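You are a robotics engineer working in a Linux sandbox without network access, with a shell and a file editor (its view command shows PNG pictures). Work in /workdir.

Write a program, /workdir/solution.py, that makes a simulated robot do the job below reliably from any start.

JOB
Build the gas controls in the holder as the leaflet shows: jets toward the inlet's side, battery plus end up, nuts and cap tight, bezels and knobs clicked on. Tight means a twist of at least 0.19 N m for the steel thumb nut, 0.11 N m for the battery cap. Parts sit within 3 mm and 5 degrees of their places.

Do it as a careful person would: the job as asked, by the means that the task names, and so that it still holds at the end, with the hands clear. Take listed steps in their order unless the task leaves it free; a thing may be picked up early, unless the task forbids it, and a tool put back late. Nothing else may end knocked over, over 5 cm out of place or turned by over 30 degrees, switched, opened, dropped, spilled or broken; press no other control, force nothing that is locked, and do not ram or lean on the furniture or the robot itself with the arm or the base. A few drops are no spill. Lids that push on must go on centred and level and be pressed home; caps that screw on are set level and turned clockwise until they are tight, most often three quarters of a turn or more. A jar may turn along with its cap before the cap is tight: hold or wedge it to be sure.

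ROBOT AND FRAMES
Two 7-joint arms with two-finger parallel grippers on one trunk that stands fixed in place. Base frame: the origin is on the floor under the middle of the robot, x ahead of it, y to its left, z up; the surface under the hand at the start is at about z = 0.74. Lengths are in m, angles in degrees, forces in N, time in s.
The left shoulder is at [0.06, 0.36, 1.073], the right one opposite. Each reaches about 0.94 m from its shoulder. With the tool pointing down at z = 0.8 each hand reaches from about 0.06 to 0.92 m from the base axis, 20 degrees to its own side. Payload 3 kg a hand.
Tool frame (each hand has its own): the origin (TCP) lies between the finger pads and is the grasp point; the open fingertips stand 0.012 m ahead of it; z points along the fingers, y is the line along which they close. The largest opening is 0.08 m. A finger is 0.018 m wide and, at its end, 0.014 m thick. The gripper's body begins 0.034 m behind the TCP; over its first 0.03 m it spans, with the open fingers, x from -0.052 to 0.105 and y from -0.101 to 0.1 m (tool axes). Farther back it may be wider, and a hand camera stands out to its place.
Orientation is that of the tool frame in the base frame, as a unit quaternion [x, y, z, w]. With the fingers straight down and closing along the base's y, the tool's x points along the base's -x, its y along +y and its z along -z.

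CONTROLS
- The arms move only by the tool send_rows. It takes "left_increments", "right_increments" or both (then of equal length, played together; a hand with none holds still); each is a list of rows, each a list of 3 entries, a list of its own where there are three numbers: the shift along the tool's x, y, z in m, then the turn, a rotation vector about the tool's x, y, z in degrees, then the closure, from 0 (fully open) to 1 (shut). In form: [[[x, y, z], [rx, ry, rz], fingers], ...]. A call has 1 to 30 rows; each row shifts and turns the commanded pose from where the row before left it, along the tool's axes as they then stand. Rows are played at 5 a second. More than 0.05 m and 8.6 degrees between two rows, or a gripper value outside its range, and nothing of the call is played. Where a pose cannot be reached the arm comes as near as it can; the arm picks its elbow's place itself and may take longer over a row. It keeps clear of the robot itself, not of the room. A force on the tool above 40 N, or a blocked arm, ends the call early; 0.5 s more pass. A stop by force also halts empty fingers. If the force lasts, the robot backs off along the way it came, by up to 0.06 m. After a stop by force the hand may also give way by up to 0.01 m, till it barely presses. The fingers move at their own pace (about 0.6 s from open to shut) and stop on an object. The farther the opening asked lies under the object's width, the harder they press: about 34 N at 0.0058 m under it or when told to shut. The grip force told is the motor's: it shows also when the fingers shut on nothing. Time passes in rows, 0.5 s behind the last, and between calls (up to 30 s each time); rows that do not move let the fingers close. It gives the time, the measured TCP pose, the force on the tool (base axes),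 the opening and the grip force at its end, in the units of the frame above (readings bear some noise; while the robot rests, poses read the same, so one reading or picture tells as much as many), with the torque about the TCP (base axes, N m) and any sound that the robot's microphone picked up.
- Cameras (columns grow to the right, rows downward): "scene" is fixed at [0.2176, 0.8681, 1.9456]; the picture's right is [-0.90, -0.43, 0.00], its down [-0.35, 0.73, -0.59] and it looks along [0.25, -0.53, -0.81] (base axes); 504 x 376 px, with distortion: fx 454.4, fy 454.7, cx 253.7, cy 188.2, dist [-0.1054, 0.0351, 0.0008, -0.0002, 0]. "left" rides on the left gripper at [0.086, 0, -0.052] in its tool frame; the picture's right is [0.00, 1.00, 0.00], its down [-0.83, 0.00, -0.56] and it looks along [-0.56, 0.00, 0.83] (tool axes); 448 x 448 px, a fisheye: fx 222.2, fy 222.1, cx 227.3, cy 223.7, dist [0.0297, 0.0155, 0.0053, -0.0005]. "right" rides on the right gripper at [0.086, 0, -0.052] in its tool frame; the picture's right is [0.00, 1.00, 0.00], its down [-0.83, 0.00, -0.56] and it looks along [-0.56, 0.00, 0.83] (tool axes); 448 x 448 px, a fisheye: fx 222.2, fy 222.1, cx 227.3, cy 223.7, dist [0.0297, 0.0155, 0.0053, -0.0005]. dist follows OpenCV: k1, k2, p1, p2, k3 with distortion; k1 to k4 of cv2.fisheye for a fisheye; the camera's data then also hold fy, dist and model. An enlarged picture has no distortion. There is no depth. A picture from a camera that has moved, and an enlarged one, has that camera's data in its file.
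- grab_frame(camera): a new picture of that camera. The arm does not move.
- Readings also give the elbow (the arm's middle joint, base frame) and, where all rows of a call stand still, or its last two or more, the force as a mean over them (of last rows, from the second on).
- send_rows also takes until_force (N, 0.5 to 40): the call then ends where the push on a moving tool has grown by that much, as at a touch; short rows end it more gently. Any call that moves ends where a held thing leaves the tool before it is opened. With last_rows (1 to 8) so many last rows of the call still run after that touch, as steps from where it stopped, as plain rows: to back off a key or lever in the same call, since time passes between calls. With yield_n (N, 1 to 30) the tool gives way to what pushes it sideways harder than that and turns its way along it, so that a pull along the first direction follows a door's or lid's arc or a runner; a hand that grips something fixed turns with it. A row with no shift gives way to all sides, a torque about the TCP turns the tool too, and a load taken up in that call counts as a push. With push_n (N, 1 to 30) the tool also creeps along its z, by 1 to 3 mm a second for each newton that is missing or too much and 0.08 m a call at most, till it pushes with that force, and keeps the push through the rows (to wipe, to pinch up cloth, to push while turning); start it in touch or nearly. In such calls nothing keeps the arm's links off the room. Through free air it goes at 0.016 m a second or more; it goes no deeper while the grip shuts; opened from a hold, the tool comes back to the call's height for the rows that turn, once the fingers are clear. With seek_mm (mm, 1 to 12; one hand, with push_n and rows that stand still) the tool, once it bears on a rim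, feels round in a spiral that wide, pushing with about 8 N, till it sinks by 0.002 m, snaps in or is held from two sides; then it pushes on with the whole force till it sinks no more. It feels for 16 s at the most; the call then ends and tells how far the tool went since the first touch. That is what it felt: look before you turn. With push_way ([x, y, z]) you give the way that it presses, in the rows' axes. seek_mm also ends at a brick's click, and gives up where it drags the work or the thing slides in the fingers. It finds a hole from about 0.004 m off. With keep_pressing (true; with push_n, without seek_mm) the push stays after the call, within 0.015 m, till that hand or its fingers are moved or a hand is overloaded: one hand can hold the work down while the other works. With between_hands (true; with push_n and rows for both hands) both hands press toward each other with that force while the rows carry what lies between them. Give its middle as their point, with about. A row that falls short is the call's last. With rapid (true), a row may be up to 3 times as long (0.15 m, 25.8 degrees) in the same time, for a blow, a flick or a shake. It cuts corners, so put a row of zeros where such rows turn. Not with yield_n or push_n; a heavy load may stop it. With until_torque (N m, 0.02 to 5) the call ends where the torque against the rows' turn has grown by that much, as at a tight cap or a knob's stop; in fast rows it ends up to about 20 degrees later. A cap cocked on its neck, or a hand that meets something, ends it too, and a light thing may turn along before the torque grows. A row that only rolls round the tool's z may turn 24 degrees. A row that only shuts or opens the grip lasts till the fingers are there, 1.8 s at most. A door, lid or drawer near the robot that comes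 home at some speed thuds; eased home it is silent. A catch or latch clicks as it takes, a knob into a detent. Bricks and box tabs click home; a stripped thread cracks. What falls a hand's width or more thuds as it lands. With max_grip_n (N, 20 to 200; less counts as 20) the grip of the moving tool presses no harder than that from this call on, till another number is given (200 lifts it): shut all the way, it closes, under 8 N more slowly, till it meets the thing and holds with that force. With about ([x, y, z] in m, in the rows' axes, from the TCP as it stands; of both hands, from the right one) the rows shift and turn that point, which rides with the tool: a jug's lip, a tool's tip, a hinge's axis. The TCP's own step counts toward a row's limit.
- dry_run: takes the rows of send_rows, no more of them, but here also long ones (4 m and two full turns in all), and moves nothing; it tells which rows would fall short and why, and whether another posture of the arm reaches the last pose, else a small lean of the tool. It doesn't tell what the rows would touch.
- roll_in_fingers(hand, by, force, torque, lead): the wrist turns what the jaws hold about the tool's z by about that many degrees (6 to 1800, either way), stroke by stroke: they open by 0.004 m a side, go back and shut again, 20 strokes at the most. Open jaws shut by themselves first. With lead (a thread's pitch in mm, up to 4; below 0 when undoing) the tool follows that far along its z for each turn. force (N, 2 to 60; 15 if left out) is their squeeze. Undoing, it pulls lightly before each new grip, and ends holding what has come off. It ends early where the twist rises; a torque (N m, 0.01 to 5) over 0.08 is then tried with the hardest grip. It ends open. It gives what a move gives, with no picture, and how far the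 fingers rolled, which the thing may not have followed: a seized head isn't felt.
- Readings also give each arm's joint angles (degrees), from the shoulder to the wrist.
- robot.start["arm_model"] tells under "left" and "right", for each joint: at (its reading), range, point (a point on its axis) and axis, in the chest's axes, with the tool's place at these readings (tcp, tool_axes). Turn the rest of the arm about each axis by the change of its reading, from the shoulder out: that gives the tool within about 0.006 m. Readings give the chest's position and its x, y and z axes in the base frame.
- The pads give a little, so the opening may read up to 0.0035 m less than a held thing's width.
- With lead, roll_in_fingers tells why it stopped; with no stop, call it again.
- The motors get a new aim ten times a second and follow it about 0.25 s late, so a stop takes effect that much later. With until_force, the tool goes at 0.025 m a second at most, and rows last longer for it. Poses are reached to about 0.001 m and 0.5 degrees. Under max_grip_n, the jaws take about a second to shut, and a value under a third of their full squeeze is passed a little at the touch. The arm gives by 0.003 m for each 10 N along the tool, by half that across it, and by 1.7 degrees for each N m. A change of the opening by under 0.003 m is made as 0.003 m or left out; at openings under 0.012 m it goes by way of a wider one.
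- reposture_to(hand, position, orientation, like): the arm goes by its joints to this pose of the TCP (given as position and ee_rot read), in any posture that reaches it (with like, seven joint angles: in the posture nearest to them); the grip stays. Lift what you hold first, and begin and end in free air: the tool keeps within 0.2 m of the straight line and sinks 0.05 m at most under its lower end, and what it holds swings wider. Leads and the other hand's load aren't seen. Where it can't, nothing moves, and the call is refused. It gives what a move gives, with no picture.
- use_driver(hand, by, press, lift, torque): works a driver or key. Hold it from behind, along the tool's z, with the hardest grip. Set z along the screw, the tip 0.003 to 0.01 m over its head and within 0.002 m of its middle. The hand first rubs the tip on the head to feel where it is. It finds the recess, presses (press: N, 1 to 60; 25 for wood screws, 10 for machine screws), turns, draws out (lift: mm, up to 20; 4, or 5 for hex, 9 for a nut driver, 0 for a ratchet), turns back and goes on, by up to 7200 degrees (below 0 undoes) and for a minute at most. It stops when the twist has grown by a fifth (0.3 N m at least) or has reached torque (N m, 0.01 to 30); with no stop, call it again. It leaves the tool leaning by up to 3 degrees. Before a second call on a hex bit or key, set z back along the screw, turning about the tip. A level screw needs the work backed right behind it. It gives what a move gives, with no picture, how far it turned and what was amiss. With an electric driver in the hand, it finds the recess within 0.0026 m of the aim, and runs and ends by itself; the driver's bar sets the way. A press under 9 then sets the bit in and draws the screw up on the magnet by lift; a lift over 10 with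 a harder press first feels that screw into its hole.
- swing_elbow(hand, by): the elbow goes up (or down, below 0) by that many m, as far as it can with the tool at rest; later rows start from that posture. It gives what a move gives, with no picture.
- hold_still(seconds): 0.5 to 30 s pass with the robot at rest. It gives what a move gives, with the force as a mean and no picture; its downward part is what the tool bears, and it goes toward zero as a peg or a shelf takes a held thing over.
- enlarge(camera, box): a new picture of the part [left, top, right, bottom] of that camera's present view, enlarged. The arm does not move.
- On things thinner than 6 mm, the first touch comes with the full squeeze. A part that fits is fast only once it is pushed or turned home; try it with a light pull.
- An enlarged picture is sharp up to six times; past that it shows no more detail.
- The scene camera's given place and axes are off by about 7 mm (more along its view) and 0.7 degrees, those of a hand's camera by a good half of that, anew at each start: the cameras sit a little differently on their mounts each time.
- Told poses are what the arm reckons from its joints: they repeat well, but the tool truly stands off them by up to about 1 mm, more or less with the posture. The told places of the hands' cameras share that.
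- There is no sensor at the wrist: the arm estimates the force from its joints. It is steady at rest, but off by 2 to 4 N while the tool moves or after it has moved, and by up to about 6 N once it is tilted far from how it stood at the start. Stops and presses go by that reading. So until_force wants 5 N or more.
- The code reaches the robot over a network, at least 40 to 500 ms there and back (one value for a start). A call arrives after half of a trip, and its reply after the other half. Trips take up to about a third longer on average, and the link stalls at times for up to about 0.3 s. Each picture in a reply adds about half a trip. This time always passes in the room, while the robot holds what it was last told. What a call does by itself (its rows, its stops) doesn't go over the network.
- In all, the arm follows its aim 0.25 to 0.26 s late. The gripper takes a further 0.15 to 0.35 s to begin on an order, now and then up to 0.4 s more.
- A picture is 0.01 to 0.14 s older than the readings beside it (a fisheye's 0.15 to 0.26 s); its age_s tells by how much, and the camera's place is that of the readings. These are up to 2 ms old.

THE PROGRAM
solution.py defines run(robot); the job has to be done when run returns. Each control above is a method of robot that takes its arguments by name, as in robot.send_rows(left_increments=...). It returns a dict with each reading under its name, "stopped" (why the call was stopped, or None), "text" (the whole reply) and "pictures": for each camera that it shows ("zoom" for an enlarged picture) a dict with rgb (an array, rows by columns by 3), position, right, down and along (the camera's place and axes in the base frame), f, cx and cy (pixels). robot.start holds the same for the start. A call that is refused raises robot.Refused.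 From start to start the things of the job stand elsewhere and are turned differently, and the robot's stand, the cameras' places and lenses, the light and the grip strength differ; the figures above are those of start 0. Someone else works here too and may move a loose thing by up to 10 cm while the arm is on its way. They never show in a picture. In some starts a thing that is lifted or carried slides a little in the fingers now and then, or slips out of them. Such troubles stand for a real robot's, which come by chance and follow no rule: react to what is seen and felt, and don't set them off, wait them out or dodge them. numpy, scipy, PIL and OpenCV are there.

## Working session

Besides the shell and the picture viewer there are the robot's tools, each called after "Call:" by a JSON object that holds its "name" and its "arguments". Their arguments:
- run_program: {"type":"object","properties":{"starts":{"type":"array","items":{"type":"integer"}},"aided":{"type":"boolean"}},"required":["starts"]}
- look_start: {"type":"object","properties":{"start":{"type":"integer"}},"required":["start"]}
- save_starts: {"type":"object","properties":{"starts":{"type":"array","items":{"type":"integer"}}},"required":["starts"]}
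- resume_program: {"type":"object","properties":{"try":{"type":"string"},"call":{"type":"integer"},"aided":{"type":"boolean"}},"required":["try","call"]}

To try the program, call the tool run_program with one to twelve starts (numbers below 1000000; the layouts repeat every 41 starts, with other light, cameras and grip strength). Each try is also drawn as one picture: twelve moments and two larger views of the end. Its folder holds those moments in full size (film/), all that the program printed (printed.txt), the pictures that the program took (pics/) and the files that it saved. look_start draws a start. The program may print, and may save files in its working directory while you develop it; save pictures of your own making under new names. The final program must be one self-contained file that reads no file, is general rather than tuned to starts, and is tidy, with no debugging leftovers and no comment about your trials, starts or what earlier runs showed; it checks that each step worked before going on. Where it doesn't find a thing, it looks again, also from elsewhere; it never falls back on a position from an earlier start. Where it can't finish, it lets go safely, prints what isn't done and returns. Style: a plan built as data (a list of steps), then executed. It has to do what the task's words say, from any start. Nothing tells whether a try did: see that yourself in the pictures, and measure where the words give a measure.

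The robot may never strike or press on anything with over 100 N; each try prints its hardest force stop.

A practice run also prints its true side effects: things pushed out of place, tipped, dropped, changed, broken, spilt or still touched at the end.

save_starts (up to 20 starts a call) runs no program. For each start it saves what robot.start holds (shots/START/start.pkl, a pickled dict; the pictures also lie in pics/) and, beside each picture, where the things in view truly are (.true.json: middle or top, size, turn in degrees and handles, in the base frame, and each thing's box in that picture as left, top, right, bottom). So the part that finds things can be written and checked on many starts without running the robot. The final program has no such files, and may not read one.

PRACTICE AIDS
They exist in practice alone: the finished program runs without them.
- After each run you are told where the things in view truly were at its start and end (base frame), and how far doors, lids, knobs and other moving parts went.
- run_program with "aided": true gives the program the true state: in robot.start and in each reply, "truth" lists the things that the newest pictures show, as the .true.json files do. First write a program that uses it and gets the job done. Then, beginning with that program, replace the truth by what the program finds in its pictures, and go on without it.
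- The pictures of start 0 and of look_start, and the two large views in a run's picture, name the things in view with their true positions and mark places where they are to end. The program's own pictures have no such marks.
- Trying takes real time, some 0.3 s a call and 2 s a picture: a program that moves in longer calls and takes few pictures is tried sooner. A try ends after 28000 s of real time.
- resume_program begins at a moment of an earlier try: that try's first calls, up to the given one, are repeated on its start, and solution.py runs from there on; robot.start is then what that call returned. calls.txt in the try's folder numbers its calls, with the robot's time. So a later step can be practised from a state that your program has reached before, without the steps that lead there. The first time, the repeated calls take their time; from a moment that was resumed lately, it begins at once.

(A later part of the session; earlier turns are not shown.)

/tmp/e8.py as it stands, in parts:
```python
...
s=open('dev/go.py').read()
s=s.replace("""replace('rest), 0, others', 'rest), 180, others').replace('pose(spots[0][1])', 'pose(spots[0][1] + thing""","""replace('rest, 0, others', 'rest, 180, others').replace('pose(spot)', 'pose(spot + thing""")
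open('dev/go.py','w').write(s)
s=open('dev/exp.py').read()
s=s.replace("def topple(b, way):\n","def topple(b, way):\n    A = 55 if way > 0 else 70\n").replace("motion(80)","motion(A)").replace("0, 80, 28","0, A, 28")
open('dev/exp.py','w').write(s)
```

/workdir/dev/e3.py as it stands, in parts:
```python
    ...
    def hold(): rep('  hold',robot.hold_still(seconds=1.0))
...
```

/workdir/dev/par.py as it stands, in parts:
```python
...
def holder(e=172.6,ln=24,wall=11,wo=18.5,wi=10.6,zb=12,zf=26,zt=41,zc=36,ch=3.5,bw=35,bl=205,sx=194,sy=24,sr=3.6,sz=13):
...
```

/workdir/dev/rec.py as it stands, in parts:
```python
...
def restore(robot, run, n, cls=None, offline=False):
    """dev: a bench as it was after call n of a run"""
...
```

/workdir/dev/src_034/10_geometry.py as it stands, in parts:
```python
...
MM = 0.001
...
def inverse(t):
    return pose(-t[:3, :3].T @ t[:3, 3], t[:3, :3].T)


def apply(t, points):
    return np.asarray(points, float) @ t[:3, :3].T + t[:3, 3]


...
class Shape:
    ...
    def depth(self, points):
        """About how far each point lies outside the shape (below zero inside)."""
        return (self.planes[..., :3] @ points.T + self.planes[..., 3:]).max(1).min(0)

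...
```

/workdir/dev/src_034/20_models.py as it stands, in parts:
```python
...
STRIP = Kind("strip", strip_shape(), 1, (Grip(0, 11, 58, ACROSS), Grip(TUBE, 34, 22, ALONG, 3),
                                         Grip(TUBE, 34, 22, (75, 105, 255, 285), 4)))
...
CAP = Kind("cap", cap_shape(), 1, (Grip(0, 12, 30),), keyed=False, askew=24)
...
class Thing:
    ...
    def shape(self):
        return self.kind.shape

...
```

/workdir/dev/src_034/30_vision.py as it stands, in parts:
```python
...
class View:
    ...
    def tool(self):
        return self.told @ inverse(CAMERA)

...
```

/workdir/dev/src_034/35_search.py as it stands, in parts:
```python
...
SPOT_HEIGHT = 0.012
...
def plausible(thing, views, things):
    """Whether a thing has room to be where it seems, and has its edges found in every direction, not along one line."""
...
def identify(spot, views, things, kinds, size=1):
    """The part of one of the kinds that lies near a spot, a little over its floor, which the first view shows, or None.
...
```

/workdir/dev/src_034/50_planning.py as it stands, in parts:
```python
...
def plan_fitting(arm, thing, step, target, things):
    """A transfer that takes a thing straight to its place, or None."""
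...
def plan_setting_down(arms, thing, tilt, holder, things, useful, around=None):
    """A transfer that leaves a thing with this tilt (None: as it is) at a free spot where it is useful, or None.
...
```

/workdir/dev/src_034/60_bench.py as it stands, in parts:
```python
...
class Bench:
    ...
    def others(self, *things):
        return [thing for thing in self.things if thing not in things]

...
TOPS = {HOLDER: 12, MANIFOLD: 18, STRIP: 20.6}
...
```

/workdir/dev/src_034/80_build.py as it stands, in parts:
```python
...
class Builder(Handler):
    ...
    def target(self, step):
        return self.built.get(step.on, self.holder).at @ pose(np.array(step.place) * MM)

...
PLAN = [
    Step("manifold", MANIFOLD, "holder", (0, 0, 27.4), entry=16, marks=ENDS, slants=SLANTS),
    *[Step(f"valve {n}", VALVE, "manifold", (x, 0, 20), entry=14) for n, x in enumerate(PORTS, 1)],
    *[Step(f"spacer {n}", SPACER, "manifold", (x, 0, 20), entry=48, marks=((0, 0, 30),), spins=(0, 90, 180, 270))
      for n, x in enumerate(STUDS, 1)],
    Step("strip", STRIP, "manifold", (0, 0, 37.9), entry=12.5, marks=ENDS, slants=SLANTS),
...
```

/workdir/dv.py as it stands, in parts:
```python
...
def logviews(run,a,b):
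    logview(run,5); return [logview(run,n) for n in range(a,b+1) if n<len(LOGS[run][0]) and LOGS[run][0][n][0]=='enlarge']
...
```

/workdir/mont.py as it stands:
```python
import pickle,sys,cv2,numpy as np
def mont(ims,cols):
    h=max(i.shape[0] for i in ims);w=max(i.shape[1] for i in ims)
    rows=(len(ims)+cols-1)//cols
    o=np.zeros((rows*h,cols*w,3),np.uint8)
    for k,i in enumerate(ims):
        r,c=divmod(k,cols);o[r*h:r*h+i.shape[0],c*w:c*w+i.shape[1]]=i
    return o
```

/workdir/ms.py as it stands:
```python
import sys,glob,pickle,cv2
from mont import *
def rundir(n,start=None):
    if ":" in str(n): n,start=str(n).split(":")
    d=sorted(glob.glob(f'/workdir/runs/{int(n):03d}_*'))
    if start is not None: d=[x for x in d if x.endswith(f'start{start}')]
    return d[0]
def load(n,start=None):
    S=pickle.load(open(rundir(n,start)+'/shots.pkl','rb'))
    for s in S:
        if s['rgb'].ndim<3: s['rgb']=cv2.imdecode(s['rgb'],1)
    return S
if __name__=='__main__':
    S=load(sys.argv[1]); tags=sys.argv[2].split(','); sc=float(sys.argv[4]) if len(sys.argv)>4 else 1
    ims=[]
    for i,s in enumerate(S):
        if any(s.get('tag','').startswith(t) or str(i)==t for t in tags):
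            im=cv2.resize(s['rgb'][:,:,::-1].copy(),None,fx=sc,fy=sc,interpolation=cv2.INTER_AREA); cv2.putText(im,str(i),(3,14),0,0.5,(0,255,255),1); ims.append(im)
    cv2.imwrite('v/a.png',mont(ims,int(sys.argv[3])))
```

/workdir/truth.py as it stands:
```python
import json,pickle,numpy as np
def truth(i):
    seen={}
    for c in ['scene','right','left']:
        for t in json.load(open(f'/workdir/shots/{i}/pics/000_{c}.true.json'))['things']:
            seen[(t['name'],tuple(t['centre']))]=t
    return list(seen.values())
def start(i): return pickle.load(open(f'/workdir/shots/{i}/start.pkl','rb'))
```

```bash
cd /workdir && cat src/10_geometry.py src/30_vision.py src/40_arm.py
```

```text
from collections import Counter
from contextlib import contextmanager, suppress
from dataclasses import dataclass
from functools import cached_property
from itertools import chain, islice, product

import cv2
import numpy as np
from numpy.lib.stride_tricks import sliding_window_view
from scipy import ndimage
from scipy.spatial import ConvexHull
from scipy.spatial.distance import cdist
from scipy.spatial.transform import Rotation

MM = 0.001
UP = np.array([0.0, 0.0, 1.0])
TABLE = 0.74
HANDS = ("left", "right")
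EVERY_WAY, ON_LEVEL, SHIFTS = (0, 1, 2, 3, 4, 5), (0, 1, 5), (0, 1, 2)


# ---------------------------------------------------------------- poses (4 x 4 matrices)

def pose(position=(0, 0, 0), rotation=None):
    t = np.eye(4)
    t[:3, 3] = position
    if rotation is not None:
        t[:3, :3] = rotation
    return t


def shift(x=0.0, y=0.0, z=0.0):
    return pose((x, y, z))


def turn(axis, degrees):
    """A turn about "x", "y", "z" or a unit vector."""
    axis = np.eye(3)["xyz".index(axis)] if isinstance(axis, str) else np.asarray(axis, float)
    return pose(rotation=cv2.Rodrigues(axis * np.radians(degrees))[0])


def inverse(t):
    return pose(-t[:3, :3].T @ t[:3, 3], t[:3, :3].T)


def apply(t, points):
    return np.asarray(points, float) @ t[:3, :3].T + t[:3, 3]


def unit(v):
    v = np.asarray(v, float)
    return v / np.maximum(np.linalg.norm(v, axis=-1, keepdims=True), 1e-12)


def rotation_vector(matrix):
    return Rotation.from_matrix(matrix[:3, :3]).as_rotvec()


def angle_between(a, b):
    return float(np.degrees(np.arccos(np.clip(unit(a) @ unit(b), -1, 1))))


def swing(a, b):
    """The least turn that takes direction a to direction b."""
    axis = np.cross(a, b)
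    if np.linalg.norm(axis) < 1e-9:
        axis = np.cross(a, (0.6, 0.8, 0.1))
    return turn(unit(axis), angle_between(a, b))


def about(point, rotation):
    return pose(point) @ rotation @ pose(-np.asarray(point))


def heading(v):
    return float(np.degrees(np.arctan2(v[1], v[0])))


def wrap(degrees):
    return (degrees + 180.0) % 360.0 - 180.0


def distance(a, b):
    return float(np.linalg.norm(a[:3, 3] - b[:3, 3]))


def angle_apart(a, b):
    return float(np.degrees(np.linalg.norm(rotation_vector(inverse(a) @ b))))


# ---------------------------------------------------------------- shapes

class Shape:
    """Convex solids that hide and collide, and the edges that a camera sees. Sizes are given in mm."""

    def __init__(self, paint, spacing=1.0, grain=2.5):
        self.colour, self.spacing, self.grain = paint, spacing, grain
        self.solids, self.cones, self.paints = [], [], []
        self.points, self.tangents, self.skin, self.dabs, self.facing = np.zeros((5, 0, 3))

    def paint(self, colour):
        self.colour = colour
        return self

    def solid(self, corners):
        """Add a convex solid, with points all over its skin, and dabs of its paint well inside its faces."""
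        hull = ConvexHull(np.asarray(corners, float) * MM)
        corners, faces, grain = hull.points[hull.vertices], hull.points[hull.simplices], self.grain * MM
        self.solids.append((corners, np.unique(hull.equations.round(6), axis=0)))
        skin = [corners]
        for a, b, c in faces:
            n = int(np.ceil(np.linalg.norm([a - b, b - c, c - a], axis=1).max() / grain))
            i, j = np.triu_indices(n + 1)
            skin.append(a + np.outer(j / n, b - a) + np.outer(i / n, c - b))
        skin = np.vstack(skin)
        self.skin = np.vstack([self.skin, skin[np.unique(np.floor(skin / grain), axis=0, return_index=True)[1]]])
        areas = np.cumsum(np.linalg.norm(np.cross(faces[:, 1] - faces[:, 0], faces[:, 2] - faces[:, 0]), axis=1))
        count = int(np.clip(hull.area / grain ** 2 / 2, 8, 150))
        chosen = np.searchsorted(areas, (np.arange(count) + 0.5) / count * areas[-1])
        shares = np.random.default_rng(0).dirichlet((3, 3, 3), count)
        self.dabs = np.vstack([self.dabs, (shares[..., None] * faces[chosen]).sum(1)])
        self.facing = np.vstack([self.facing, hull.equations[chosen, :3]])
        self.paints += [self.colour] * count
        return self

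    def edge(self, points, tangents):
        self.points = np.vstack([self.points, points * MM])
        self.tangents = np.vstack([self.tangents, unit(tangents)])
        return self

    def line(self, *corners):
        for a, b in zip(np.array(corners[:-1], float), np.array(corners[1:], float)):
            n = max(1, round(np.linalg.norm(b - a) / self.spacing))
            self.edge(a + np.outer((np.arange(n) + 0.5) / n, b - a), np.tile(b - a, (n, 1)))
        return self

    def ring(self, radius, z, frame=np.eye(4), arc=(0, 360)):
        n = max(16, round(np.radians(arc[1] - arc[0]) * radius / self.spacing))
        a = np.radians(arc[0] + (np.arange(n) + 0.5) / n * (arc[1] - arc[0]))
        points = np.c_[radius * np.cos(a), radius * np.sin(a), np.full(n, z)]
        return self.edge(apply(frame, points), np.c_[-np.sin(a), np.cos(a), 0 * a] @ frame[:3, :3].T)

    def prism(self, outline, axis, low, high, edges=True):
        """A convex outline drawn out along axis 0, 1 or 2."""
        ends = [np.insert(np.array(outline, float), axis, level, axis=1) for level in (low, high)]
        if edges:
            for end in ends:
                self.line(*end, end[0])
            for a, b in zip(*ends):
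                self.line(a, b)
        return self.solid(np.vstack(ends))

    def box(self, x, y, z, edges=True):
        return self.prism([(x[0], y[0]), (x[1], y[0]), (x[1], y[1]), (x[0], y[1])], 2, *z, edges)

    def lathe(self, profile, frame=np.eye(4), rings=None):
        """A convex solid of revolution from (radius, z) pairs; rings lists the pairs that show as edges."""
        a = np.radians(np.arange(0, 360, 18))
        self.solid(apply(frame, [(r * c, r * s, z) for r, z in profile for c, s in zip(np.cos(a), np.sin(a))]))
        for i in range(len(profile)) if rings is None else rings:
            self.ring(*profile[i], frame)
        return self.flanks(profile, frame)

    def flanks(self, profile, frame=np.eye(4), arc=180):
        """A surface of revolution whose outline shows; it runs arc degrees to each side of the x axis."""
        for (r0, z0), (r1, z1) in zip(profile, profile[1:]):
            n = int(abs(z1 - z0) / self.spacing)
            for k in (np.arange(n) + 0.5) / max(n, 1):
                centre = apply(frame, (0, 0, z0 + k * (z1 - z0))) * MM
                radius, slope = (r0 + k * (r1 - r0)) * MM, (r1 - r0) / (z1 - z0)
                self.cones.append([*centre, *frame[:3, 2], radius, slope, np.cos(np.radians(arc))])
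        return self

    def done(self):
        most = max(len(planes) for _, planes in self.solids)
        self.planes = np.array([np.vstack([p] + [p[:1]] * (most - len(p))) for _, p in self.solids])
        self.corners = np.vstack([corners for corners, _ in self.solids])
        self.cones = np.array(self.cones).reshape(-1, 9)
        self.paints = np.array(self.paints)
        self.low, self.high = self.corners.min(0), self.corners.max(0)
        self.middle = (self.low + self.high) / 2
        self.radius = np.linalg.norm(self.corners - self.middle, axis=1).max()
        return self

    def depth(self, points):
        """About how far each point lies outside the shape (below zero inside)."""
        return (self.planes[..., :3] @ points.T + self.planes[..., 3:]).max(1).min(0)

    def hides(self, points, eye, margin=-0.15 * MM):
        """Which points can't be seen from eye, if the shape is larger by margin."""
        ahead = points - eye
        along = np.clip(ahead @ (self.middle - eye) / (ahead ** 2).sum(1), 0, 1)
        if np.linalg.norm(eye + along[:, None] * ahead - self.middle, axis=1).min(initial=9) > self.radius + margin:
            return np.zeros(len(points), bool)
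        start = (self.planes[..., :3] @ points.T + self.planes[..., 3:] - margin).astype(np.float32)
        end = (self.planes[..., :3] @ eye + self.planes[..., 3] - margin).astype(np.float32)[..., None]
        with np.errstate(divide="ignore", invalid="ignore"):
            crossing = start / (start - end)
        enter = np.where(start > 0, np.where(end > 0, 2, crossing), 0).max(1)
        leave = np.where(end > 0, np.where(start > 0, -1, crossing), 1).min(1)
        return (enter < leave).any(0)

    def edges_from(self, eye, every=1):
        """The points and tangents of the edges and outlines that are seen from eye."""
        points, tangents = [self.points[::every]], [self.tangents[::every]]
        if len(self.cones):
            cones = self.cones[::every]
            centre, axis, radius, slope = cones[:, :3], cones[:, 3:6], cones[:, 6:7], cones[:, 7:8]
            height = ((eye - centre) * axis).sum(1, keepdims=True)
            out = eye - centre - height * axis
            cos = (radius + slope * height) / np.maximum(np.linalg.norm(out, axis=1, keepdims=True), 1e-9)
            sin = np.sqrt(1 - np.clip(cos, -1, 1) ** 2)
            for side in (-1, 1):
                spoke = cos * unit(out) + side * sin * np.cross(axis, unit(out))
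                seen = (np.abs(cos[:, 0]) < 0.98) & (spoke[:, 0] >= cones[:, 8])
                points.append((centre + radius * spoke)[seen])
                tangents.append(unit(axis + slope * spoke)[seen])
        points, tangents = np.vstack(points), np.vstack(tangents)
        seen = ~self.hides(points, eye) & (np.abs((tangents * unit(eye - points)).sum(1)) < 0.97)
        return points[seen], tangents[seen]


# ---------------------------------------------------------------- pictures, and shapes fitted to their edges

# Ranges of brightness and of warmth, both against the table's grey.
PAINTS = {"black": ((0, 0.68), (-0.2, 0.3)), "dark": ((0, 0.95), (-0.2, 0.2)), "steel": ((0.45, 9), (-0.2, 0.42)),
          "white": ((0.6, 9), (-0.15, 0.25)), "wood": ((0.5, 9), (0.11, 0.45)), "brass": ((0, 9), (0.27, 1)),
          "copper": ((0, 9), (0.12, 1)), "red": ((0, 9), (0.35, 1)), "teal": ((0, 9), (-1, -0.06)),
          "blue": ((0.15, 9), (-1, -0.25))}
WIDTHS = (8, 5, 3, 2, 1.2, 0.7, 0.4, 0.25)


def sample(image, uv):
    """The image at the pixels uv (..., 2)."""
    flat = np.asarray(uv, np.float32).reshape(-1, 2)
    count = len(flat)
    grid = np.resize(flat, (count // 1024 + 1, 1024, 2)) if count else np.zeros((1, 1, 2), np.float32)
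    out = cv2.remap(image, grid, None, cv2.INTER_LINEAR, borderMode=cv2.BORDER_REPLICATE)
    return out.reshape(-1, *image.shape[2:])[:count].reshape(*np.shape(uv)[:-1], *image.shape[2:])


class View:
    """An enlarged picture with its camera's pose, the table's colour in it, and the (shape, pose) pairs that block it."""

    def __init__(self, picture, mount=np.eye(4), grey=(110, 110, 110), blockers=()):
        self.rgb = picture["rgb"]
        axes = Rotation.from_matrix(np.array([picture[k] for k in ("right", "down", "along")]).T).as_matrix()
        self.told = pose(picture["position"], axes)
        self.camera = self.told @ mount
        self.f, self.centre = picture["f"], np.array([picture["cx"], picture["cy"]])
        self.grey, self.blockers = np.array(grey), list(blockers)
        self.smooth = cv2.GaussianBlur(self.rgb.astype(np.float32), (0, 0), 1.0)
        self.dx = cv2.Scharr(self.smooth, -1, 1, 0, scale=1 / 32)
        self.dy = cv2.Scharr(self.smooth, -1, 0, 1, scale=1 / 32)
        self.noise = float(np.median(np.linalg.norm(self.dx[::3, ::3], axis=2)))

    @property
    def eye(self):
        return self.camera[:3, 3]

    @property
    def tool(self):
        return self.told @ inverse(CAMERA)

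    @property
    def scale(self):
        """About how many pixels a metre on the table takes."""
        return self.f / (self.eye[2] - TABLE)

    def project(self, points):
        local = (np.asarray(points) - self.eye) @ self.camera[:3, :3]
        return local[..., :2] / np.maximum(local[..., 2:], 1e-3) * self.f + self.centre

    def rays(self, uv):
        flat = (np.asarray(uv, float) - self.centre) / self.f
        return unit(np.concatenate([flat, np.ones_like(flat[..., :1])], -1) @ self.camera[:3, :3].T)

    def on_level(self, uv, z):
        rays = self.rays(uv)
        return self.eye + rays * (z - self.eye[2]) / rays[..., 2:]

    def shows(self, points, blockers=()):
        """Which points lie in the picture, and behind none of its own blockers and none of the things given."""
        uv = self.project(points)
        seen = ((uv > 3) & (uv < np.array(self.rgb.shape[1::-1]) - 4)).all(-1)
        for shape, at, margin in [(*b, 0.7 * MM) for b in self.blockers] + [(t.shape, t.at, -0.5 * MM) for t in blockers]:
            if seen.any():
                back = inverse(at)
                seen[seen] = ~shape.hides(apply(back, points[seen]), apply(back, self.eye), margin)
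        return seen

    def has_paint(self, uv, paint):
        colour = sample(self.smooth, uv) / self.grey
        warmth = (colour[..., 0] - colour[..., 2]) / (colour[..., 0] + colour[..., 2] + 0.05)
        (dim, bright), (cold, warm) = PAINTS[paint]
        return (colour.mean(-1) > dim) & (colour.mean(-1) < bright) & (warmth > cold) & (warmth < warm)

    @cached_property
    def edges(self):
        """The picture's edge pixels, their tangents, and their steepness."""
        xx, xy, yy = (self.dx ** 2).sum(2), (self.dx * self.dy).sum(2), (self.dy ** 2).sum(2)
        steepness = np.sqrt((xx + yy) / 2 + np.hypot((xx - yy) / 2, xy))
        v, u = np.nonzero(steepness > 1.5 * self.noise + 0.7)
        angle = np.arctan2(2 * xy[v, u], xx[v, u] - yy[v, u]) / 2
        uv, normal, here = np.c_[u, v], np.c_[np.cos(angle), np.sin(angle)], steepness[v, u]
        peak = (here > sample(steepness, uv + normal)) & (here >= sample(steepness, uv - normal))
        return uv[peak], normal[peak] @ [[0, 1], [-1, 0]], here[peak] - 1.5 * self.noise

    def outline(self, shape, at, every=1, blockers=()):
        """The shape's visible edge points and their tangents, in the base frame."""
        points, tangents = shape.edges_from(apply(inverse(at), self.eye), every)
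        points, tangents = apply(at, points), tangents @ at[:3, :3].T
        seen = self.shows(points, blockers)
        return points[seen], tangents[seen]

    def normals(self, points, tangents):
        """Pixels, edge normals in the picture, and the pixels along them that a shift of one metre gives."""
        local = (points - self.eye) @ self.camera[:3, :3]
        uv = local[:, :2] / local[:, 2:] * self.f + self.centre
        along = unit(self.project(points + 1e-4 * tangents) - uv)
        normal = np.c_[-along[:, 1], along[:, 0]]
        slope = np.c_[normal, -(normal * local[:, :2]).sum(1) / local[:, 2]] * self.f / local[:, 2:]
        return uv, normal, slope @ self.camera[:3, :3].T

    def nearest_edges(self, uv, normal, sigma):
        """How far along its normal each point is from an edge of the picture, and the trust in that."""
        steps = np.arange(-np.ceil(2.5 * sigma) - 1, np.ceil(2.5 * sigma) + 2)
< truncated lines 328-355 >
...y=1):
    """Move a shape till its edges lie on those of the pictures; widths tells how far to look (mm), stage by stage.

    free lists the shifts (0 to 2) and turns (3 to 5) that may change, along the given axes.
    Gives the pose, and the share of the edges that were found.
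    """
    free, support = list(free), 0.0
    damping = np.array([1.0] * 3 + [min(shape.radius, 0.015) ** 2] * 3)[free] * 0.002
    for width in widths:
        back = inverse(at)
        outlines = [(view, *view.outline(shape, at, every * (1 + (width > 1)), blockers)) for view in views]
        outlines = [(view, apply(back, p), t @ back[:3, :3].T) for view, p, t in outlines if len(p)]
        if not outlines:
            return at, 0.0
        for _ in range(3):
            centre = apply(at, shape.middle)
            points = [apply(at, p) for _, p, _ in outlines]
            misfits = [view.misfit(p, t @ at[:3, :3].T, width) for p, (view, _, t) in zip(points, outlines)]
            ways, offsets, weights = map(np.concatenate, zip(*misfits))
            rows = np.c_[ways @ axes, np.cross(np.vstack(points) - centre, ways) @ axes][:, free]
            step = np.zeros(6)
            step[free] = np.linalg.solve(rows.T * weights @ rows + np.diag(damping * (weights.sum() + 1)),
                                         rows.T * weights @ offsets)
            at = about(centre, nudge([*axes @ step[:3], *axes @ step[3:]])) @ at
            support = float(weights.mean())
    return at, support


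def refit(shape, at, views, free=EVERY_WAY, blockers=(), axes=np.eye(3), widest=3):
    """Fit a shape that is about in place to close pictures: the best of fits that look ever farther for its edges."""
    fits = []
    for widths in (WIDTHS[first:] for first, width in enumerate(WIDTHS[:-1]) if width <= widest):
        shifted, _ = fit(shape, at, views, widths[:2], [way for way in free if way in SHIFTS], blockers, axes)
        fits.append(fit(shape, shifted, views, widths[len(widths) > 3:], free, blockers, axes))
    return max(fits, key=lambda found: found[1])


def likeness(shape, at, views, blockers=()):
    """How well the pictures' colours agree with the shape's paints, from 0 to 1."""
    agree = {}
    for view in views:
        eye = apply(inverse(at), view.eye)
        seen = ((unit(eye - shape.dabs) * shape.facing).sum(1) > 0.3) & ~shape.hides(shape.dabs, eye)
        seen[seen] = view.shows(apply(at, shape.dabs[seen]), blockers)
        for paint in np.unique(shape.paints[seen]):
            uv = view.project(apply(at, shape.dabs[seen & (shape.paints == paint)]))
            agree.setdefault(paint, []).extend(view.has_paint(uv, paint))
    weights = [min(len(dabs), 25) for dabs in agree.values()]
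    return float(np.average([np.mean(dabs) for dabs in agree.values()], weights=weights)) if agree else 0.0


# ---------------------------------------------------------------- an arm with its hand and camera

DOWN = turn("y", 180)
CAMERA = shift(0.0864, 0, -0.052) @ turn("z", 90) @ turn("x", -34.21)
OPEN = 0.08


class Trouble(Exception):
    """A step did not go as planned."""


class Blocked(Trouble):
    """A hand could not get where it was to go."""


def twist_and_swing(t):
    """A tool's orientation as a turn about the vertical (degrees) and then a lean (rotation vector)."""
    lean = swing(-UP, t[:3, 2])
    return heading(-(lean[:3, :3].T @ t[:3, 0])), rotation_vector(lean)


def upright(tool):
    """A tool's pose without its lean."""
    return pose(tool[:3, 3]) @ turn("z", twist_and_swing(tool)[0]) @ DOWN


class Kinematics:
    """The arm's joints, for judging many poses at once."""

    def __init__(self, start, hand):
        model = start["arm_model"][hand]
        chest = pose(start["chest position"], np.array(start["chest axes"]).T)
        self.zero = np.radians(model["at"])
        self.limits = np.radians(model["range"])
        self.points = apply(chest, model["point"])
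        self.axes = unit(np.array(model["axis"]) @ chest[:3, :3].T)
        self.tool = chest @ pose(model["tcp"], np.array(model["tool_axes"]).T)
        self.shoulder = self.points[0]
        self.side = self.axes[0, 2]

    def forward(self, q):
        """Tool poses, and each joint's point and axis, for joint angles q (n, 7)."""
        t = np.tile(np.eye(4), (len(q), 1, 1))
        points, axes = [], []
        for j in range(7):
            points.append(t[:, :3, :3] @ self.points[j] + t[:, :3, 3])
            axes.append(t[:, :3, :3] @ self.axes[j])
            step = np.tile(np.eye(4), (len(q), 1, 1))
            step[:, :3, :3] = Rotation.from_rotvec(np.outer(q[:, j] - self.zero[j], self.axes[j])).as_matrix()
            step[:, :3, 3] = self.points[j] - step[:, :3, :3] @ self.points[j]
            t = t @ step
        return t @ self.tool, np.stack(points, 1), np.stack(axes, 1)

    def solve(self, goals):
        """Elbow-up joint angles for the poses, and whether they reach them within the joints' ranges, with a bent wrist."""
        goals = np.asarray(goals)
        out = goals[:, :3, 3] - self.shoulder
        q = np.tile(np.radians([0, 10, 0, 105, 0, 65, 0.0]), (len(goals), 1))
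        q[:, 0] = self.side * np.arctan2(out[:, 1], out[:, 0])
        q[:, 4] = 1.4 * self.side * np.cross(unit(out * (1, 1, 0)), goals[:, :3, 2])[:, 2]
        twist = np.arctan2(-goals[:, 1, 0] - goals[:, 0, 1], goals[:, 1, 1] - goals[:, 0, 0])
        q[:, 6] = q[:, 0] + self.side * twist - 0.7 * q[:, 4]
        rest = np.array([0, 0, 0.3, 0, 0, 0, 0])
        for _ in range(24):
            t, points, axes = self.forward(q)
            turns = Rotation.from_matrix(goals[:, :3, :3] @ t[:, :3, :3].transpose(0, 2, 1)).as_rotvec()
            error = np.c_[goals[:, :3, 3] - t[:, :3, 3], 0.3 * turns]
            if np.abs(error).max() < 0.2 * MM:
                break
            jacobian = np.concatenate([np.cross(axes, t[:, None, :3, 3] - points), 0.3 * axes], 2)
            normal = jacobian @ jacobian.transpose(0, 2, 1) + np.diag(1e-4 + rest ** 2)
            step = np.linalg.solve(normal, jacobian @ error[..., None] - (rest ** 2 * q)[..., None])[..., 0]
            q = q + step / np.maximum(np.abs(step).max(1, keepdims=True) / 0.5, 1)
            q[:, 3] = np.maximum(q[:, 3], np.radians(31))
        middle = self.limits[6].mean()
        q[:, 6] = (q[:, 6] - middle + np.pi) % (2 * np.pi) - np.pi + middle
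        inside = ((q > self.limits[:, 0] + 0.06) & (q < self.limits[:, 1] - 0.06)).all(1)
        inside &= (q[:, 5] > np.radians(8)) & (np.abs(q[:, 4]) < np.radians(110))
        clear_of_trunk = (goals[:, 0] @ CAMERA[:, 3] > 0.26) & (goals[:, 0, 3] > 0.26)
        return q, inside & clear_of_trunk & (np.linalg.norm(error, axis=1) < 0.5 * MM)

    def room_to_screw(self, tool):
        """A measure of how far the wrist can turn clockwise from a pose."""
        q, reached = self.solve([tool])
        return -self.side * q[0, 6] if reached[0] else -np.inf

    def wrist_room(self, q, things):
        """How far the housing of the wrist's bend keeps from the table and the things, in the worst of these postures."""
        _, points, axes = self.forward(q)
        core = np.vstack([points[:, 5] + along * axes[:, 5] for along in (-0.01, 0.035, 0.078)])
        near = [thing.skin for thing in things if thing.shape.depth(apply(inverse(thing.at), core)).min() < 0.09]
        return min([core[:, 2].min() - TABLE] + [cdist(core, skin).min() for skin in near]) - 0.055


class Arm:
    """Moves one hand, keeps track of its commanded pose and of what it holds, and takes its pictures."""

    def __init__(self, robot, hand):
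        self.robot, self.hand = robot, hand
        self.kinematics = Kinematics(robot.start, hand)
        self.lens = robot.start["pictures"][hand]
        self.mount, self.grey = np.eye(4), np.median(self.lens["rgb"], axis=(0, 1))
        self.aim = View(self.lens).told @ inverse(CAMERA)
        self.reply, self.bias = robot.start, np.zeros(3)
        self.opening = OPEN
        self.held, self.sounds, self.mishaps = None, "", []
        self.rest = pose((0.56, np.sign(self.kinematics.shoulder[1]) * 0.76, 1.08)) @ DOWN

    def read(self, name):
        return np.array(self.reply[f"{self.hand}_{name}"], float)

    @property
    def measured(self):
        return pose(self.read("position") + self.bias, Rotation.from_quat(self.read("ee_rot")).as_matrix())

    @property
    def gap(self):
        return float(self.read("finger_gap"))

    @property
    def twist(self):
        """How far the upper arm is turned about itself from its usual posture, in degrees."""
        return abs(self.read("joint angles")[2])

    @contextmanager
    def working_at(self, tool):
        """Count it against a pose if the hand is blocked meanwhile, so that later plans shun it."""
        try:
            yield
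        except Blocked:
            self.mishaps.append(tool)
            raise

    def call(self, control, **arguments):
        try:
            return getattr(self.robot, control)(**arguments)
        except self.robot.Refused as refusal:
            raise Trouble(f"{control} was refused: {refusal}") from refusal

    def reaches(self, poses):
        return self.kinematics.solve(poses)[1]

    def rows(self, poses):
        rows, last = [], self.aim
        for t in poses:
            step = inverse(last) @ t
            closure = float(np.clip(1 - self.opening / OPEN, 0, 1))
            rows.append([step[:3, 3].tolist(), np.degrees(rotation_vector(step)).tolist(), closure])
            last = t
        return {f"{self.hand}_increments": rows}

    def follow(self, poses, **options):
        """Play the poses as rows. Gives the reason of a stop, or None."""
        for first in range(0, len(poses), 30):
            batch = poses[first:first + 30]
            self.reply = self.call("send_rows", **self.rows(batch), **options)
            self.aim = batch[-1]
            self.sounds += self.reply.get("heard") or ""
            if self.reply["stopped"] or "push_n" in options or "is now the measured" in self.reply["text"]:
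                self.aim = self.measured
            if self.reply["stopped"]:
                return self.reply["stopped"]
        return None

    def command(self, control, **options):
        """Run one of the robot's own motions."""
        self.reply = self.call(control, hand=self.hand, **options)
        self.aim = self.measured

    def reposture(self, goal):
        """Go to a pose by the joints, so as to stand there in the usual posture."""
        self.command("reposture_to", position=goal[:3, 3].tolist(), orientation=Rotation.from_matrix(goal[:3, :3]).as_quat().tolist(),
                     like=np.degrees(self.kinematics.solve([goal])[0][0]).tolist())

    def path(self, goals, step=0.04, degrees=8.0):
        """Poses from the commanded one through the goals, turning the way round that the wrist allows."""
        q, _ = self.kinematics.solve([self.aim, *goals])
        q[0] = np.radians(self.read("joint angles"))
        wrist = np.degrees(q[:, 0] - q[:, 6]) * self.kinematics.side
        poses = []
        for a, b, expected in zip([self.aim, *goals], goals, np.diff(wrist)):
            (twist, lean), (twist_b, lean_b) = twist_and_swing(a), twist_and_swing(b)
            by = wrap(twist_b - twist)
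            by = expected + wrap(by - expected) if abs(by) > 15 or abs(expected) > 270 else by
            sweep = abs(by) + np.degrees(np.linalg.norm(lean_b - lean))
            count = int(max(1, np.ceil(distance(a, b) / step), np.ceil(sweep / degrees)))
            for k in np.arange(1, count + 1) / count:
                leaning = pose(a[:3, 3] + k * (b[:3, 3] - a[:3, 3]), cv2.Rodrigues(lean + k * (lean_b - lean))[0])
                poses.append(leaning @ turn("z", twist + k * by) @ DOWN)
        return poses

    def move(self, *goals, step=0.04):
        """Go through the goals in free air, and come to rest at the last."""
        for way in (goals, goals[-1:]):
            stopped = self.follow(self.path(way, step) + [goals[-1]] * 3)
            if not stopped and distance(self.measured, goals[-1]) < 3 * MM:
                return
            self.aim = self.measured
            if stopped:
                break
        if stopped and "left the tool" in stopped:
            raise Trouble(f"it slipped out of the {self.hand} hand")
        raise Blocked(f"the {self.hand} hand did not get there ({stopped or 'out of reach'})")

    def home_in(self, goal, way):
        """Come to a pose along a direction, in ever shorter legs, each of which makes up for the error of the last."""
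        for left in (9, 5, 2, 0):
            leg = pose(-way * left * MM) @ goal
            if self.follow(self.path([leg], 4 * MM) + [leg], until_force=9) or "leant on" in self.reply["text"]:
                raise Blocked(f"the {self.hand} hand met something")
            if left:
                self.aim = self.measured

    def press(self, depth, force, step=1.5 * MM):
        """Go down by depth at most, till the push has grown by force. Tells whether it did."""
        count = int(np.ceil(depth / step))
        poses = [shift(0, 0, -depth * k / count) @ self.aim for k in range(1, count + 1)]
        return bool(self.follow(poses, until_force=force))

    def bear_down(self, poses, force, **options):
        """Keep pushing down with a force while the poses are played."""
        return self.follow(poses, push_n=force, push_way=(-UP @ self.aim[:3, :3]).tolist(), **options)

    def seek(self):
        """Press down and feel round for a hole. Tells whether one was felt."""
        return bool(self.bear_down([self.aim] * 5, 10, seek_mm=3))

    def set_opening(self, opening):
        self.opening = opening
        self.follow([self.aim] * 5)

    def faces(self, point):
        return angle_between(apply(inverse(self.aim @ CAMERA), point), UP) < 56

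    def look(self, point, half):
        """An enlarged picture that spans half metres to each side of the point."""
        local = apply(inverse(self.aim @ CAMERA @ self.mount), point)
        flat = (local[:2] + [[-half, 0], [half, 0]]) / max(local[2], 0.02)
        reach = np.maximum(np.linalg.norm(flat, axis=1, keepdims=True), 1e-9)
        angle = np.arctan(reach)
        bent = angle * np.polyval([*self.lens["dist"][::-1], 1], angle ** 2)
        (left, a), (right, b) = flat / reach * bent * self.lens["f"] + (self.lens["cx"], self.lens["cy"])
        left, row = np.clip([left, (a + b) / 2 - 8], 0, self.lens["rgb"].shape[0] - 41)
        box = [left, row, np.clip(right, left + 40, self.lens["rgb"].shape[1] - 1), row + 16]
        view = View(self.call("enlarge", camera=self.hand, box=list(map(float, box)))["pictures"]["zoom"], self.mount, self.grey)
        view.blockers = gripper(view.tool, max(self.gap, self.held.width if self.held else 0))
        self.bias += 0.15 * (view.tool - self.measured)[:3, 3]
        return view
```

```bash
cd /workdir && cat dev/toptest.py | head -40; cat dev/rec.py; cat dev/trace.py | head -80
```

```text
from dv import *
import time
ims=[]
def trace(tag,spot,views,matches,things):
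    for m in matches: print('   ',m.thing.kind.name,((m.thing.middle-spot)*1000).round(),'tilt %.0f sup %.2f like %.2f'%(m.thing.tilt,m.support,m.likeness),m.good and plausible(m.thing,views,things),'cl %.1f'%(clearance(m.thing.skin,things)*1000)) if m.good else 0
for run,a,b,car,x,kind in (('032_start5',557,561,MANIFOLD,-0.175,SPACER),('032_start43',762,767,STRIP,0.175,NUT),('032_start29',663,668,STRIP,0.175,NUT),('032_start4',418,422,HOLDER,0.175,SPACER)):
    vs=logviews(run,a,b)[:2]; st=pickle.load(open(f'runs/{run}/states.pkl','rb')); n=max(k for k in st if k<a); things=logthings(run,n)
    c=[t for t in things if t.kind is car][0]; spot=apply(c.at,(x,0,TOPS[car]*MM+SPOT_HEIGHT))
    t0=time.time(); th=identify(spot,vs,things,SMALL_PARTS); print(run,[v.n for v in vs],th and (th.kind.name,th.tilt),time.time()-t0)
    ims+=[overlay(v,[(th.shape,th.at)] if th else [],1) for v in vs]
cv2.imwrite('v/a.png',mont(ims,4))


import pickle, os, glob, time, traceback, sys
np.set_printoptions(suppress=True, linewidth=200, precision=4)
class Rec:
    """dev: records all replies; can first replay the replies of an earlier try"""
    def __init__(s, robot, replay=None, upto=0):
        s._r = robot; s.log = []; s.Refused = robot.Refused if robot else RuntimeError; s.old = []; s.upto = 0; s.t0 = time.time()
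        s.start = robot.start if robot else None; s.states = {}
        if replay:
            s.old = pickle.load(open(replay, 'rb')); s.upto = upto or len(s.old) - 1; s.start = s.unpack(s.old[0][2])
        s.log.append(('start', {}, s.pack(s.start)))
    @staticmethod
    def pack(r):
        r = dict(r); r['pictures'] = {k: {**p, 'rgb': cv2.imencode('.png', p['rgb'])[1]} for k, p in r.get('pictures', {}).items()}; return r
    @staticmethod
    def unpack(r):
        r = dict(r); r['pictures'] = {k: {**p, 'rgb': cv2.imdecode(p['rgb'], 1)} for k, p in r.get('pictures', {}).items()}; return r
    @property
    def n(s): return len(s.log) - 1
    def __getattr__(s, name):
        def call(**k):
            i = len(s.log)
            if i <= s.upto:
                assert s.old[i][0] == name, f'replay differs at {i}: {s.old[i][0]} vs {name}'
                s.log.append(s.old[i]); return s.unpack(s.old[i][2])
            if s._r is None: raise SystemExit('end of replay')
            r = getattr(s._r, name)(**k); s.log.append((name, k, s.pack(r)))
            return r
        return call
    def mark(s, bench):
        s.states[s.n] = dict(things=[(t.kind.name, t.at.copy(), t.loose) for t in bench.things],
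            built={k: bench.things.index(t) for k, t in getattr(bench, 'built', {}).items() if t in bench.things},
            arms=[dict(mount=a.mount, grey=a.grey, aim=a.aim, opening=a.opening, bias=a.bias.copy(), reply={k: v for k, v in a.reply.items() if k != 'pictures'}) for a in bench.arms])
    def save(s, **more):
        if s._r is not None:
            pickle.dump(s.log, open('log.pkl', 'wb')); pickle.dump(s.states, open('states.pkl', 'wb'))
            for k, v in more.items(): pickle.dump(v, open(k + '.pkl', 'wb'))
KINDS = {k.name: k for k in (HOLDER, PEG_BOARD, PLAIN_BOARD, LEAFLET, MANIFOLD, STRIP, *SMALL_PARTS)}
def restore(robot, run, n, cls=None, offline=False):
    """dev: a bench as it was after call n of a run"""
    d = f'/workdir/runs/{run}/'
    rec = Rec(robot, d + 'log.pkl', n); rec.log = rec.old[:n + 1]
    if offline: rec.upto = len(rec.old) - 1
    states = pickle.load(open(d + 'states.pkl', 'rb')); st = states[n]; rec.states = {k: v for k, v in states.items() if k <= n}
    bench = (cls or Bench)(rec)
    bench.things = [Thing(KINDS[k], at, loose) for k, at, loose in st['things']]; bench.holder = bench.things[0]
    bench.built = {k: bench.things[i] for k, i in st['built'].items()}
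    for a, v in zip(bench.arms, st['arms']): a.__dict__.update(v)
    return rec, bench


def dpose(a, b):
    d = inverse(a) @ b
    return '%s mm %s deg' % ((d[:3, 3] * 1000).round(2), np.degrees(rotation_vector(d)).round(2))
def overlay(view, items, scale=1):
    im = cv2.resize(view.rgb[:, :, ::-1].copy(), None, fx=scale, fy=scale, interpolation=cv2.INTER_CUBIC)
    for k, (shape, at, *bl) in enumerate(items):
        p, t = view.outline(shape, at, 1, *bl)
        for u in ((view.project(p) + 0.5) * scale - 0.5 if len(p) else []):
            cv2.circle(im, (int(round(u[0] * 16)), int(round(u[1] * 16))), 14, [(0, 255, 0), (255, 0, 255), (255, 255, 0), (0, 0, 255)][k % 4], -1, cv2.LINE_AA, 4)
    return im
DEV = {}
def keep(tag, views, items):
    if DEV['rec']._r is not None:
        for i, v in enumerate(views): cv2.imwrite('o_%04d_%s%d.jpg' % (DEV['rec'].n, tag, i), overlay(v, items))
def trace(tag, *a):
    n = DEV['rec'].n
    if tag == 'measure':
        thing, match, views = a
        print(n, 'measure', thing.kind.name, match.thing.middle, 'tilt %.1f sup %.2f like %.2f' % (match.thing.tilt, match.support, match.likeness), dpose(thing.at, match.thing.at))
        keep('m', views, [(thing.shape, match.thing.at)])
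    elif tag == 'grasp':
        print(n, tag, a[0].hand, 'err', dpose(a[1], a[0].measured))
    elif tag == 'load':
        arm, views, at, support = a; view = views[0]
        c = arm.held.thing.shape.middle
        pr = view.tool @ inverse(arm.held.tool)
        print(n, 'load gap %.1f sup %.2f' % (arm.gap * 1000, support), 'd', ((apply(at, c) - apply(pr, c)) @ view.tool[:3, :3] * 1000).round(2), np.degrees(rotation_vector(at @ inverse(pr)) @ view.tool[:3, :3]).round(2))
        keep('l', views, [(arm.held.thing.shape, at)])
    elif tag == 'gripped':
        arm = a[1]; th = arm.held.thing
        if DEV.get('more'): arm.look(th.middle if th.kind in SMALL_PARTS else apply(arm.measured, (0.03, 0, 0)), min(th.shape.radius + 0.008, 0.07))
    elif tag == 'say':
        say(*a)
    elif tag == 'mark':
        if not any(x.held for x in a[0].arms): DEV['rec'].mark(a[0]); print('MARK', n, 't %.0f' % (time.time() - DEV['rec'].t0))
    elif tag in ('fit', 'relocate'):
        t = a[-1]; g = t.hold.thing.at @ t.hold.tool
        print(f'== {n} {tag} {a[0].name if tag == "fit" else t.hold.thing.kind.name} {t.arm.hand} cost {t.cost:.1f} from {t.hold.thing.middle.round(3)} tilt {t.hold.thing.tilt:.0f} hold {(t.hold.tool[:3,3]*1000).round(1)} slant {t.hold.slant} yaw {twist_and_swing(g)[0]:.0f} lean {angle_between(g[:3,2],-UP):.0f} -> {t.tool[:3,3].round(3)} yaw {twist_and_swing(t.tool)[0]:.0f} lean {angle_between(t.tool[:3,2],-UP):.0f}')
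    elif tag == 'aim':
        step, base, at, support, views, b = a
        print(n, 'aim', dpose(base.at, at), 'sup %.2f' % support); keep('a', views, [(base.shape, at, b.others(base))])
    elif tag == 'identify':
        spot, views, matches, things = a
        for m in sorted([m for m in matches if m.good], key=lambda m: -m.score)[:1]:
            print(n, 'top', m.thing.kind.name, (apply(inverse(things[0].at), m.thing.middle) * 1000).round(), 'tilt %.0f sup %.2f like %.2f' % (m.thing.tilt, m.support, m.likeness), plausible(m.thing, views, things), 'cl %.1f' % (clearance(m.thing.skin, things) * 1000))
            keep('t', views, [(m.thing.shape, m.thing.at)])
    elif tag == 'placed':
        print(n, 'placed', a[0].name, dpose(a[1], a[2].at))
    else:
        print(n, tag, *a)
def say(arm, tag, ref=None, w=24):
    r = arm.reply
    print(DEV['rec'].n, tag, 'at', ((arm.measured[:3, 3] - ref[:3, 3]) * 1000).round(2) if ref is not None else '', 'F', arm.read('wrist_force'), 'T', arm.read('ft_torque'), 'gap', arm.gap,
          [l.replace('the force on the tool changed by as much as was asked; the commanded pose now lies on the row','force').replace('stopped in row','stop')[:w] for l in r['text'].split('\n') if not l.startswith(('left_', 'right_', 't:', 'chest', 'left joints', 'right joints'))])
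```

```bash
cd /workdir && cat > dev/captest.py <<'E'
from dv import *
import time
run='035_start42'
def trace(tag,*a):
    if tag=='identify':
        spot,views,matches,things=a
        for m in matches:
            if m.good:
                inner = apply(m.thing.at, 0.7 * m.thing.shape.skin + 0.3 * m.thing.shape.middle)
                buried = [other.shape.depth(apply(inverse(other.at), inner)) < 0 for other in things]
                print('   ',m.thing.kind.name,'tilt %.0f sup %.2f like %.2f'%(m.thing.tilt,m.support,m.likeness),'buried %.2f'%np.any(buried,axis=0).mean(),plausible(m.thing,views,things)); G.append(m.thing)
    else: print(tag,a)
G=[]
rec,b=restore(None,run,1190,Builder,True)
vs=logviews(run,787,795); print([v.n for v in vs])
strip=b.built['strip']; spot=apply(strip.at,(0.125,0,TOPS[STRIP]*MM+SPOT_HEIGHT))
th=identify(spot,[vs[2],vs[6]],b.things,[CAP]); print(th)
th=G[0]; b.things.append(th); step=[s for s in PLAN if s.name=='cap'][0]
for arm in b.arms:
    t=plan_fitting(arm,th,step,b.target(step),b.others(th)); print(arm.hand,t and (t.cost,t.hold.slant,t.hold.tool[:3,3]))
t=plan_setting_down(b.arms,th,0,b.holder.at,b.others(th),lambda m:True); print(t and (t.arm.hand,t.cost,t.hold.slant))
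E
./py dev/captest.py; grep -h " top " runs/03[2-5]_*/full.txt | awk '{print $3,$(NF-8),$(NF-7),$(NF-6),$(NF-5),$(NF-4),$(NF-3),$(NF-2),$(NF-1),$NF}' | sort | grep False | head -60
```

```text
[787, 788, 789, 790, 792, 793, 794, 795]
None
bezel tilt 9 sup 0.42 like 0.98 False cl -3.3
cap tilt 29 sup 0.65 like 1.00 False cl -5.0
cap tilt 30 sup 0.66 like 0.99 False cl -5.0
cap tilt 30 sup 0.66 like 0.99 False cl -5.3
cap tilt 30 sup 0.66 like 0.99 False cl -5.8
cap tilt 30 sup 0.66 like 1.00 False cl -5.6
cap tilt 30 sup 0.67 like 0.99 False cl -5.4
cap tilt 83 sup 0.72 like 0.80 False cl 13.6Traceback (most recent call last):
  File "/workdir/dev/captest.py", line 18, in <module>
    th=G[0]; b.things.append(th); step=[s for s in PLAN if s.name=='cap'][0]
       ~^^^
IndexError: list index out of range
```

```bash
cd /workdir && sed -i 's/^G=\[\]/G=[]; import dv; dv.trace=trace/' dev/captest.py && ./py dev/captest.py
```

```text
[787, 788, 789, 790, 792, 793, 794, 795]
    cap tilt 30 sup 0.66 like 0.99 buried 0.17 False
    cap tilt 30 sup 0.66 like 0.99 buried 0.17 False
None
left (np.float64(2.0360097047414207), np.float64(0.0), array([0.   , 0.   , 0.012]))
right None
('left', np.float64(2.9805550776285665), np.float64(0.0))
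```

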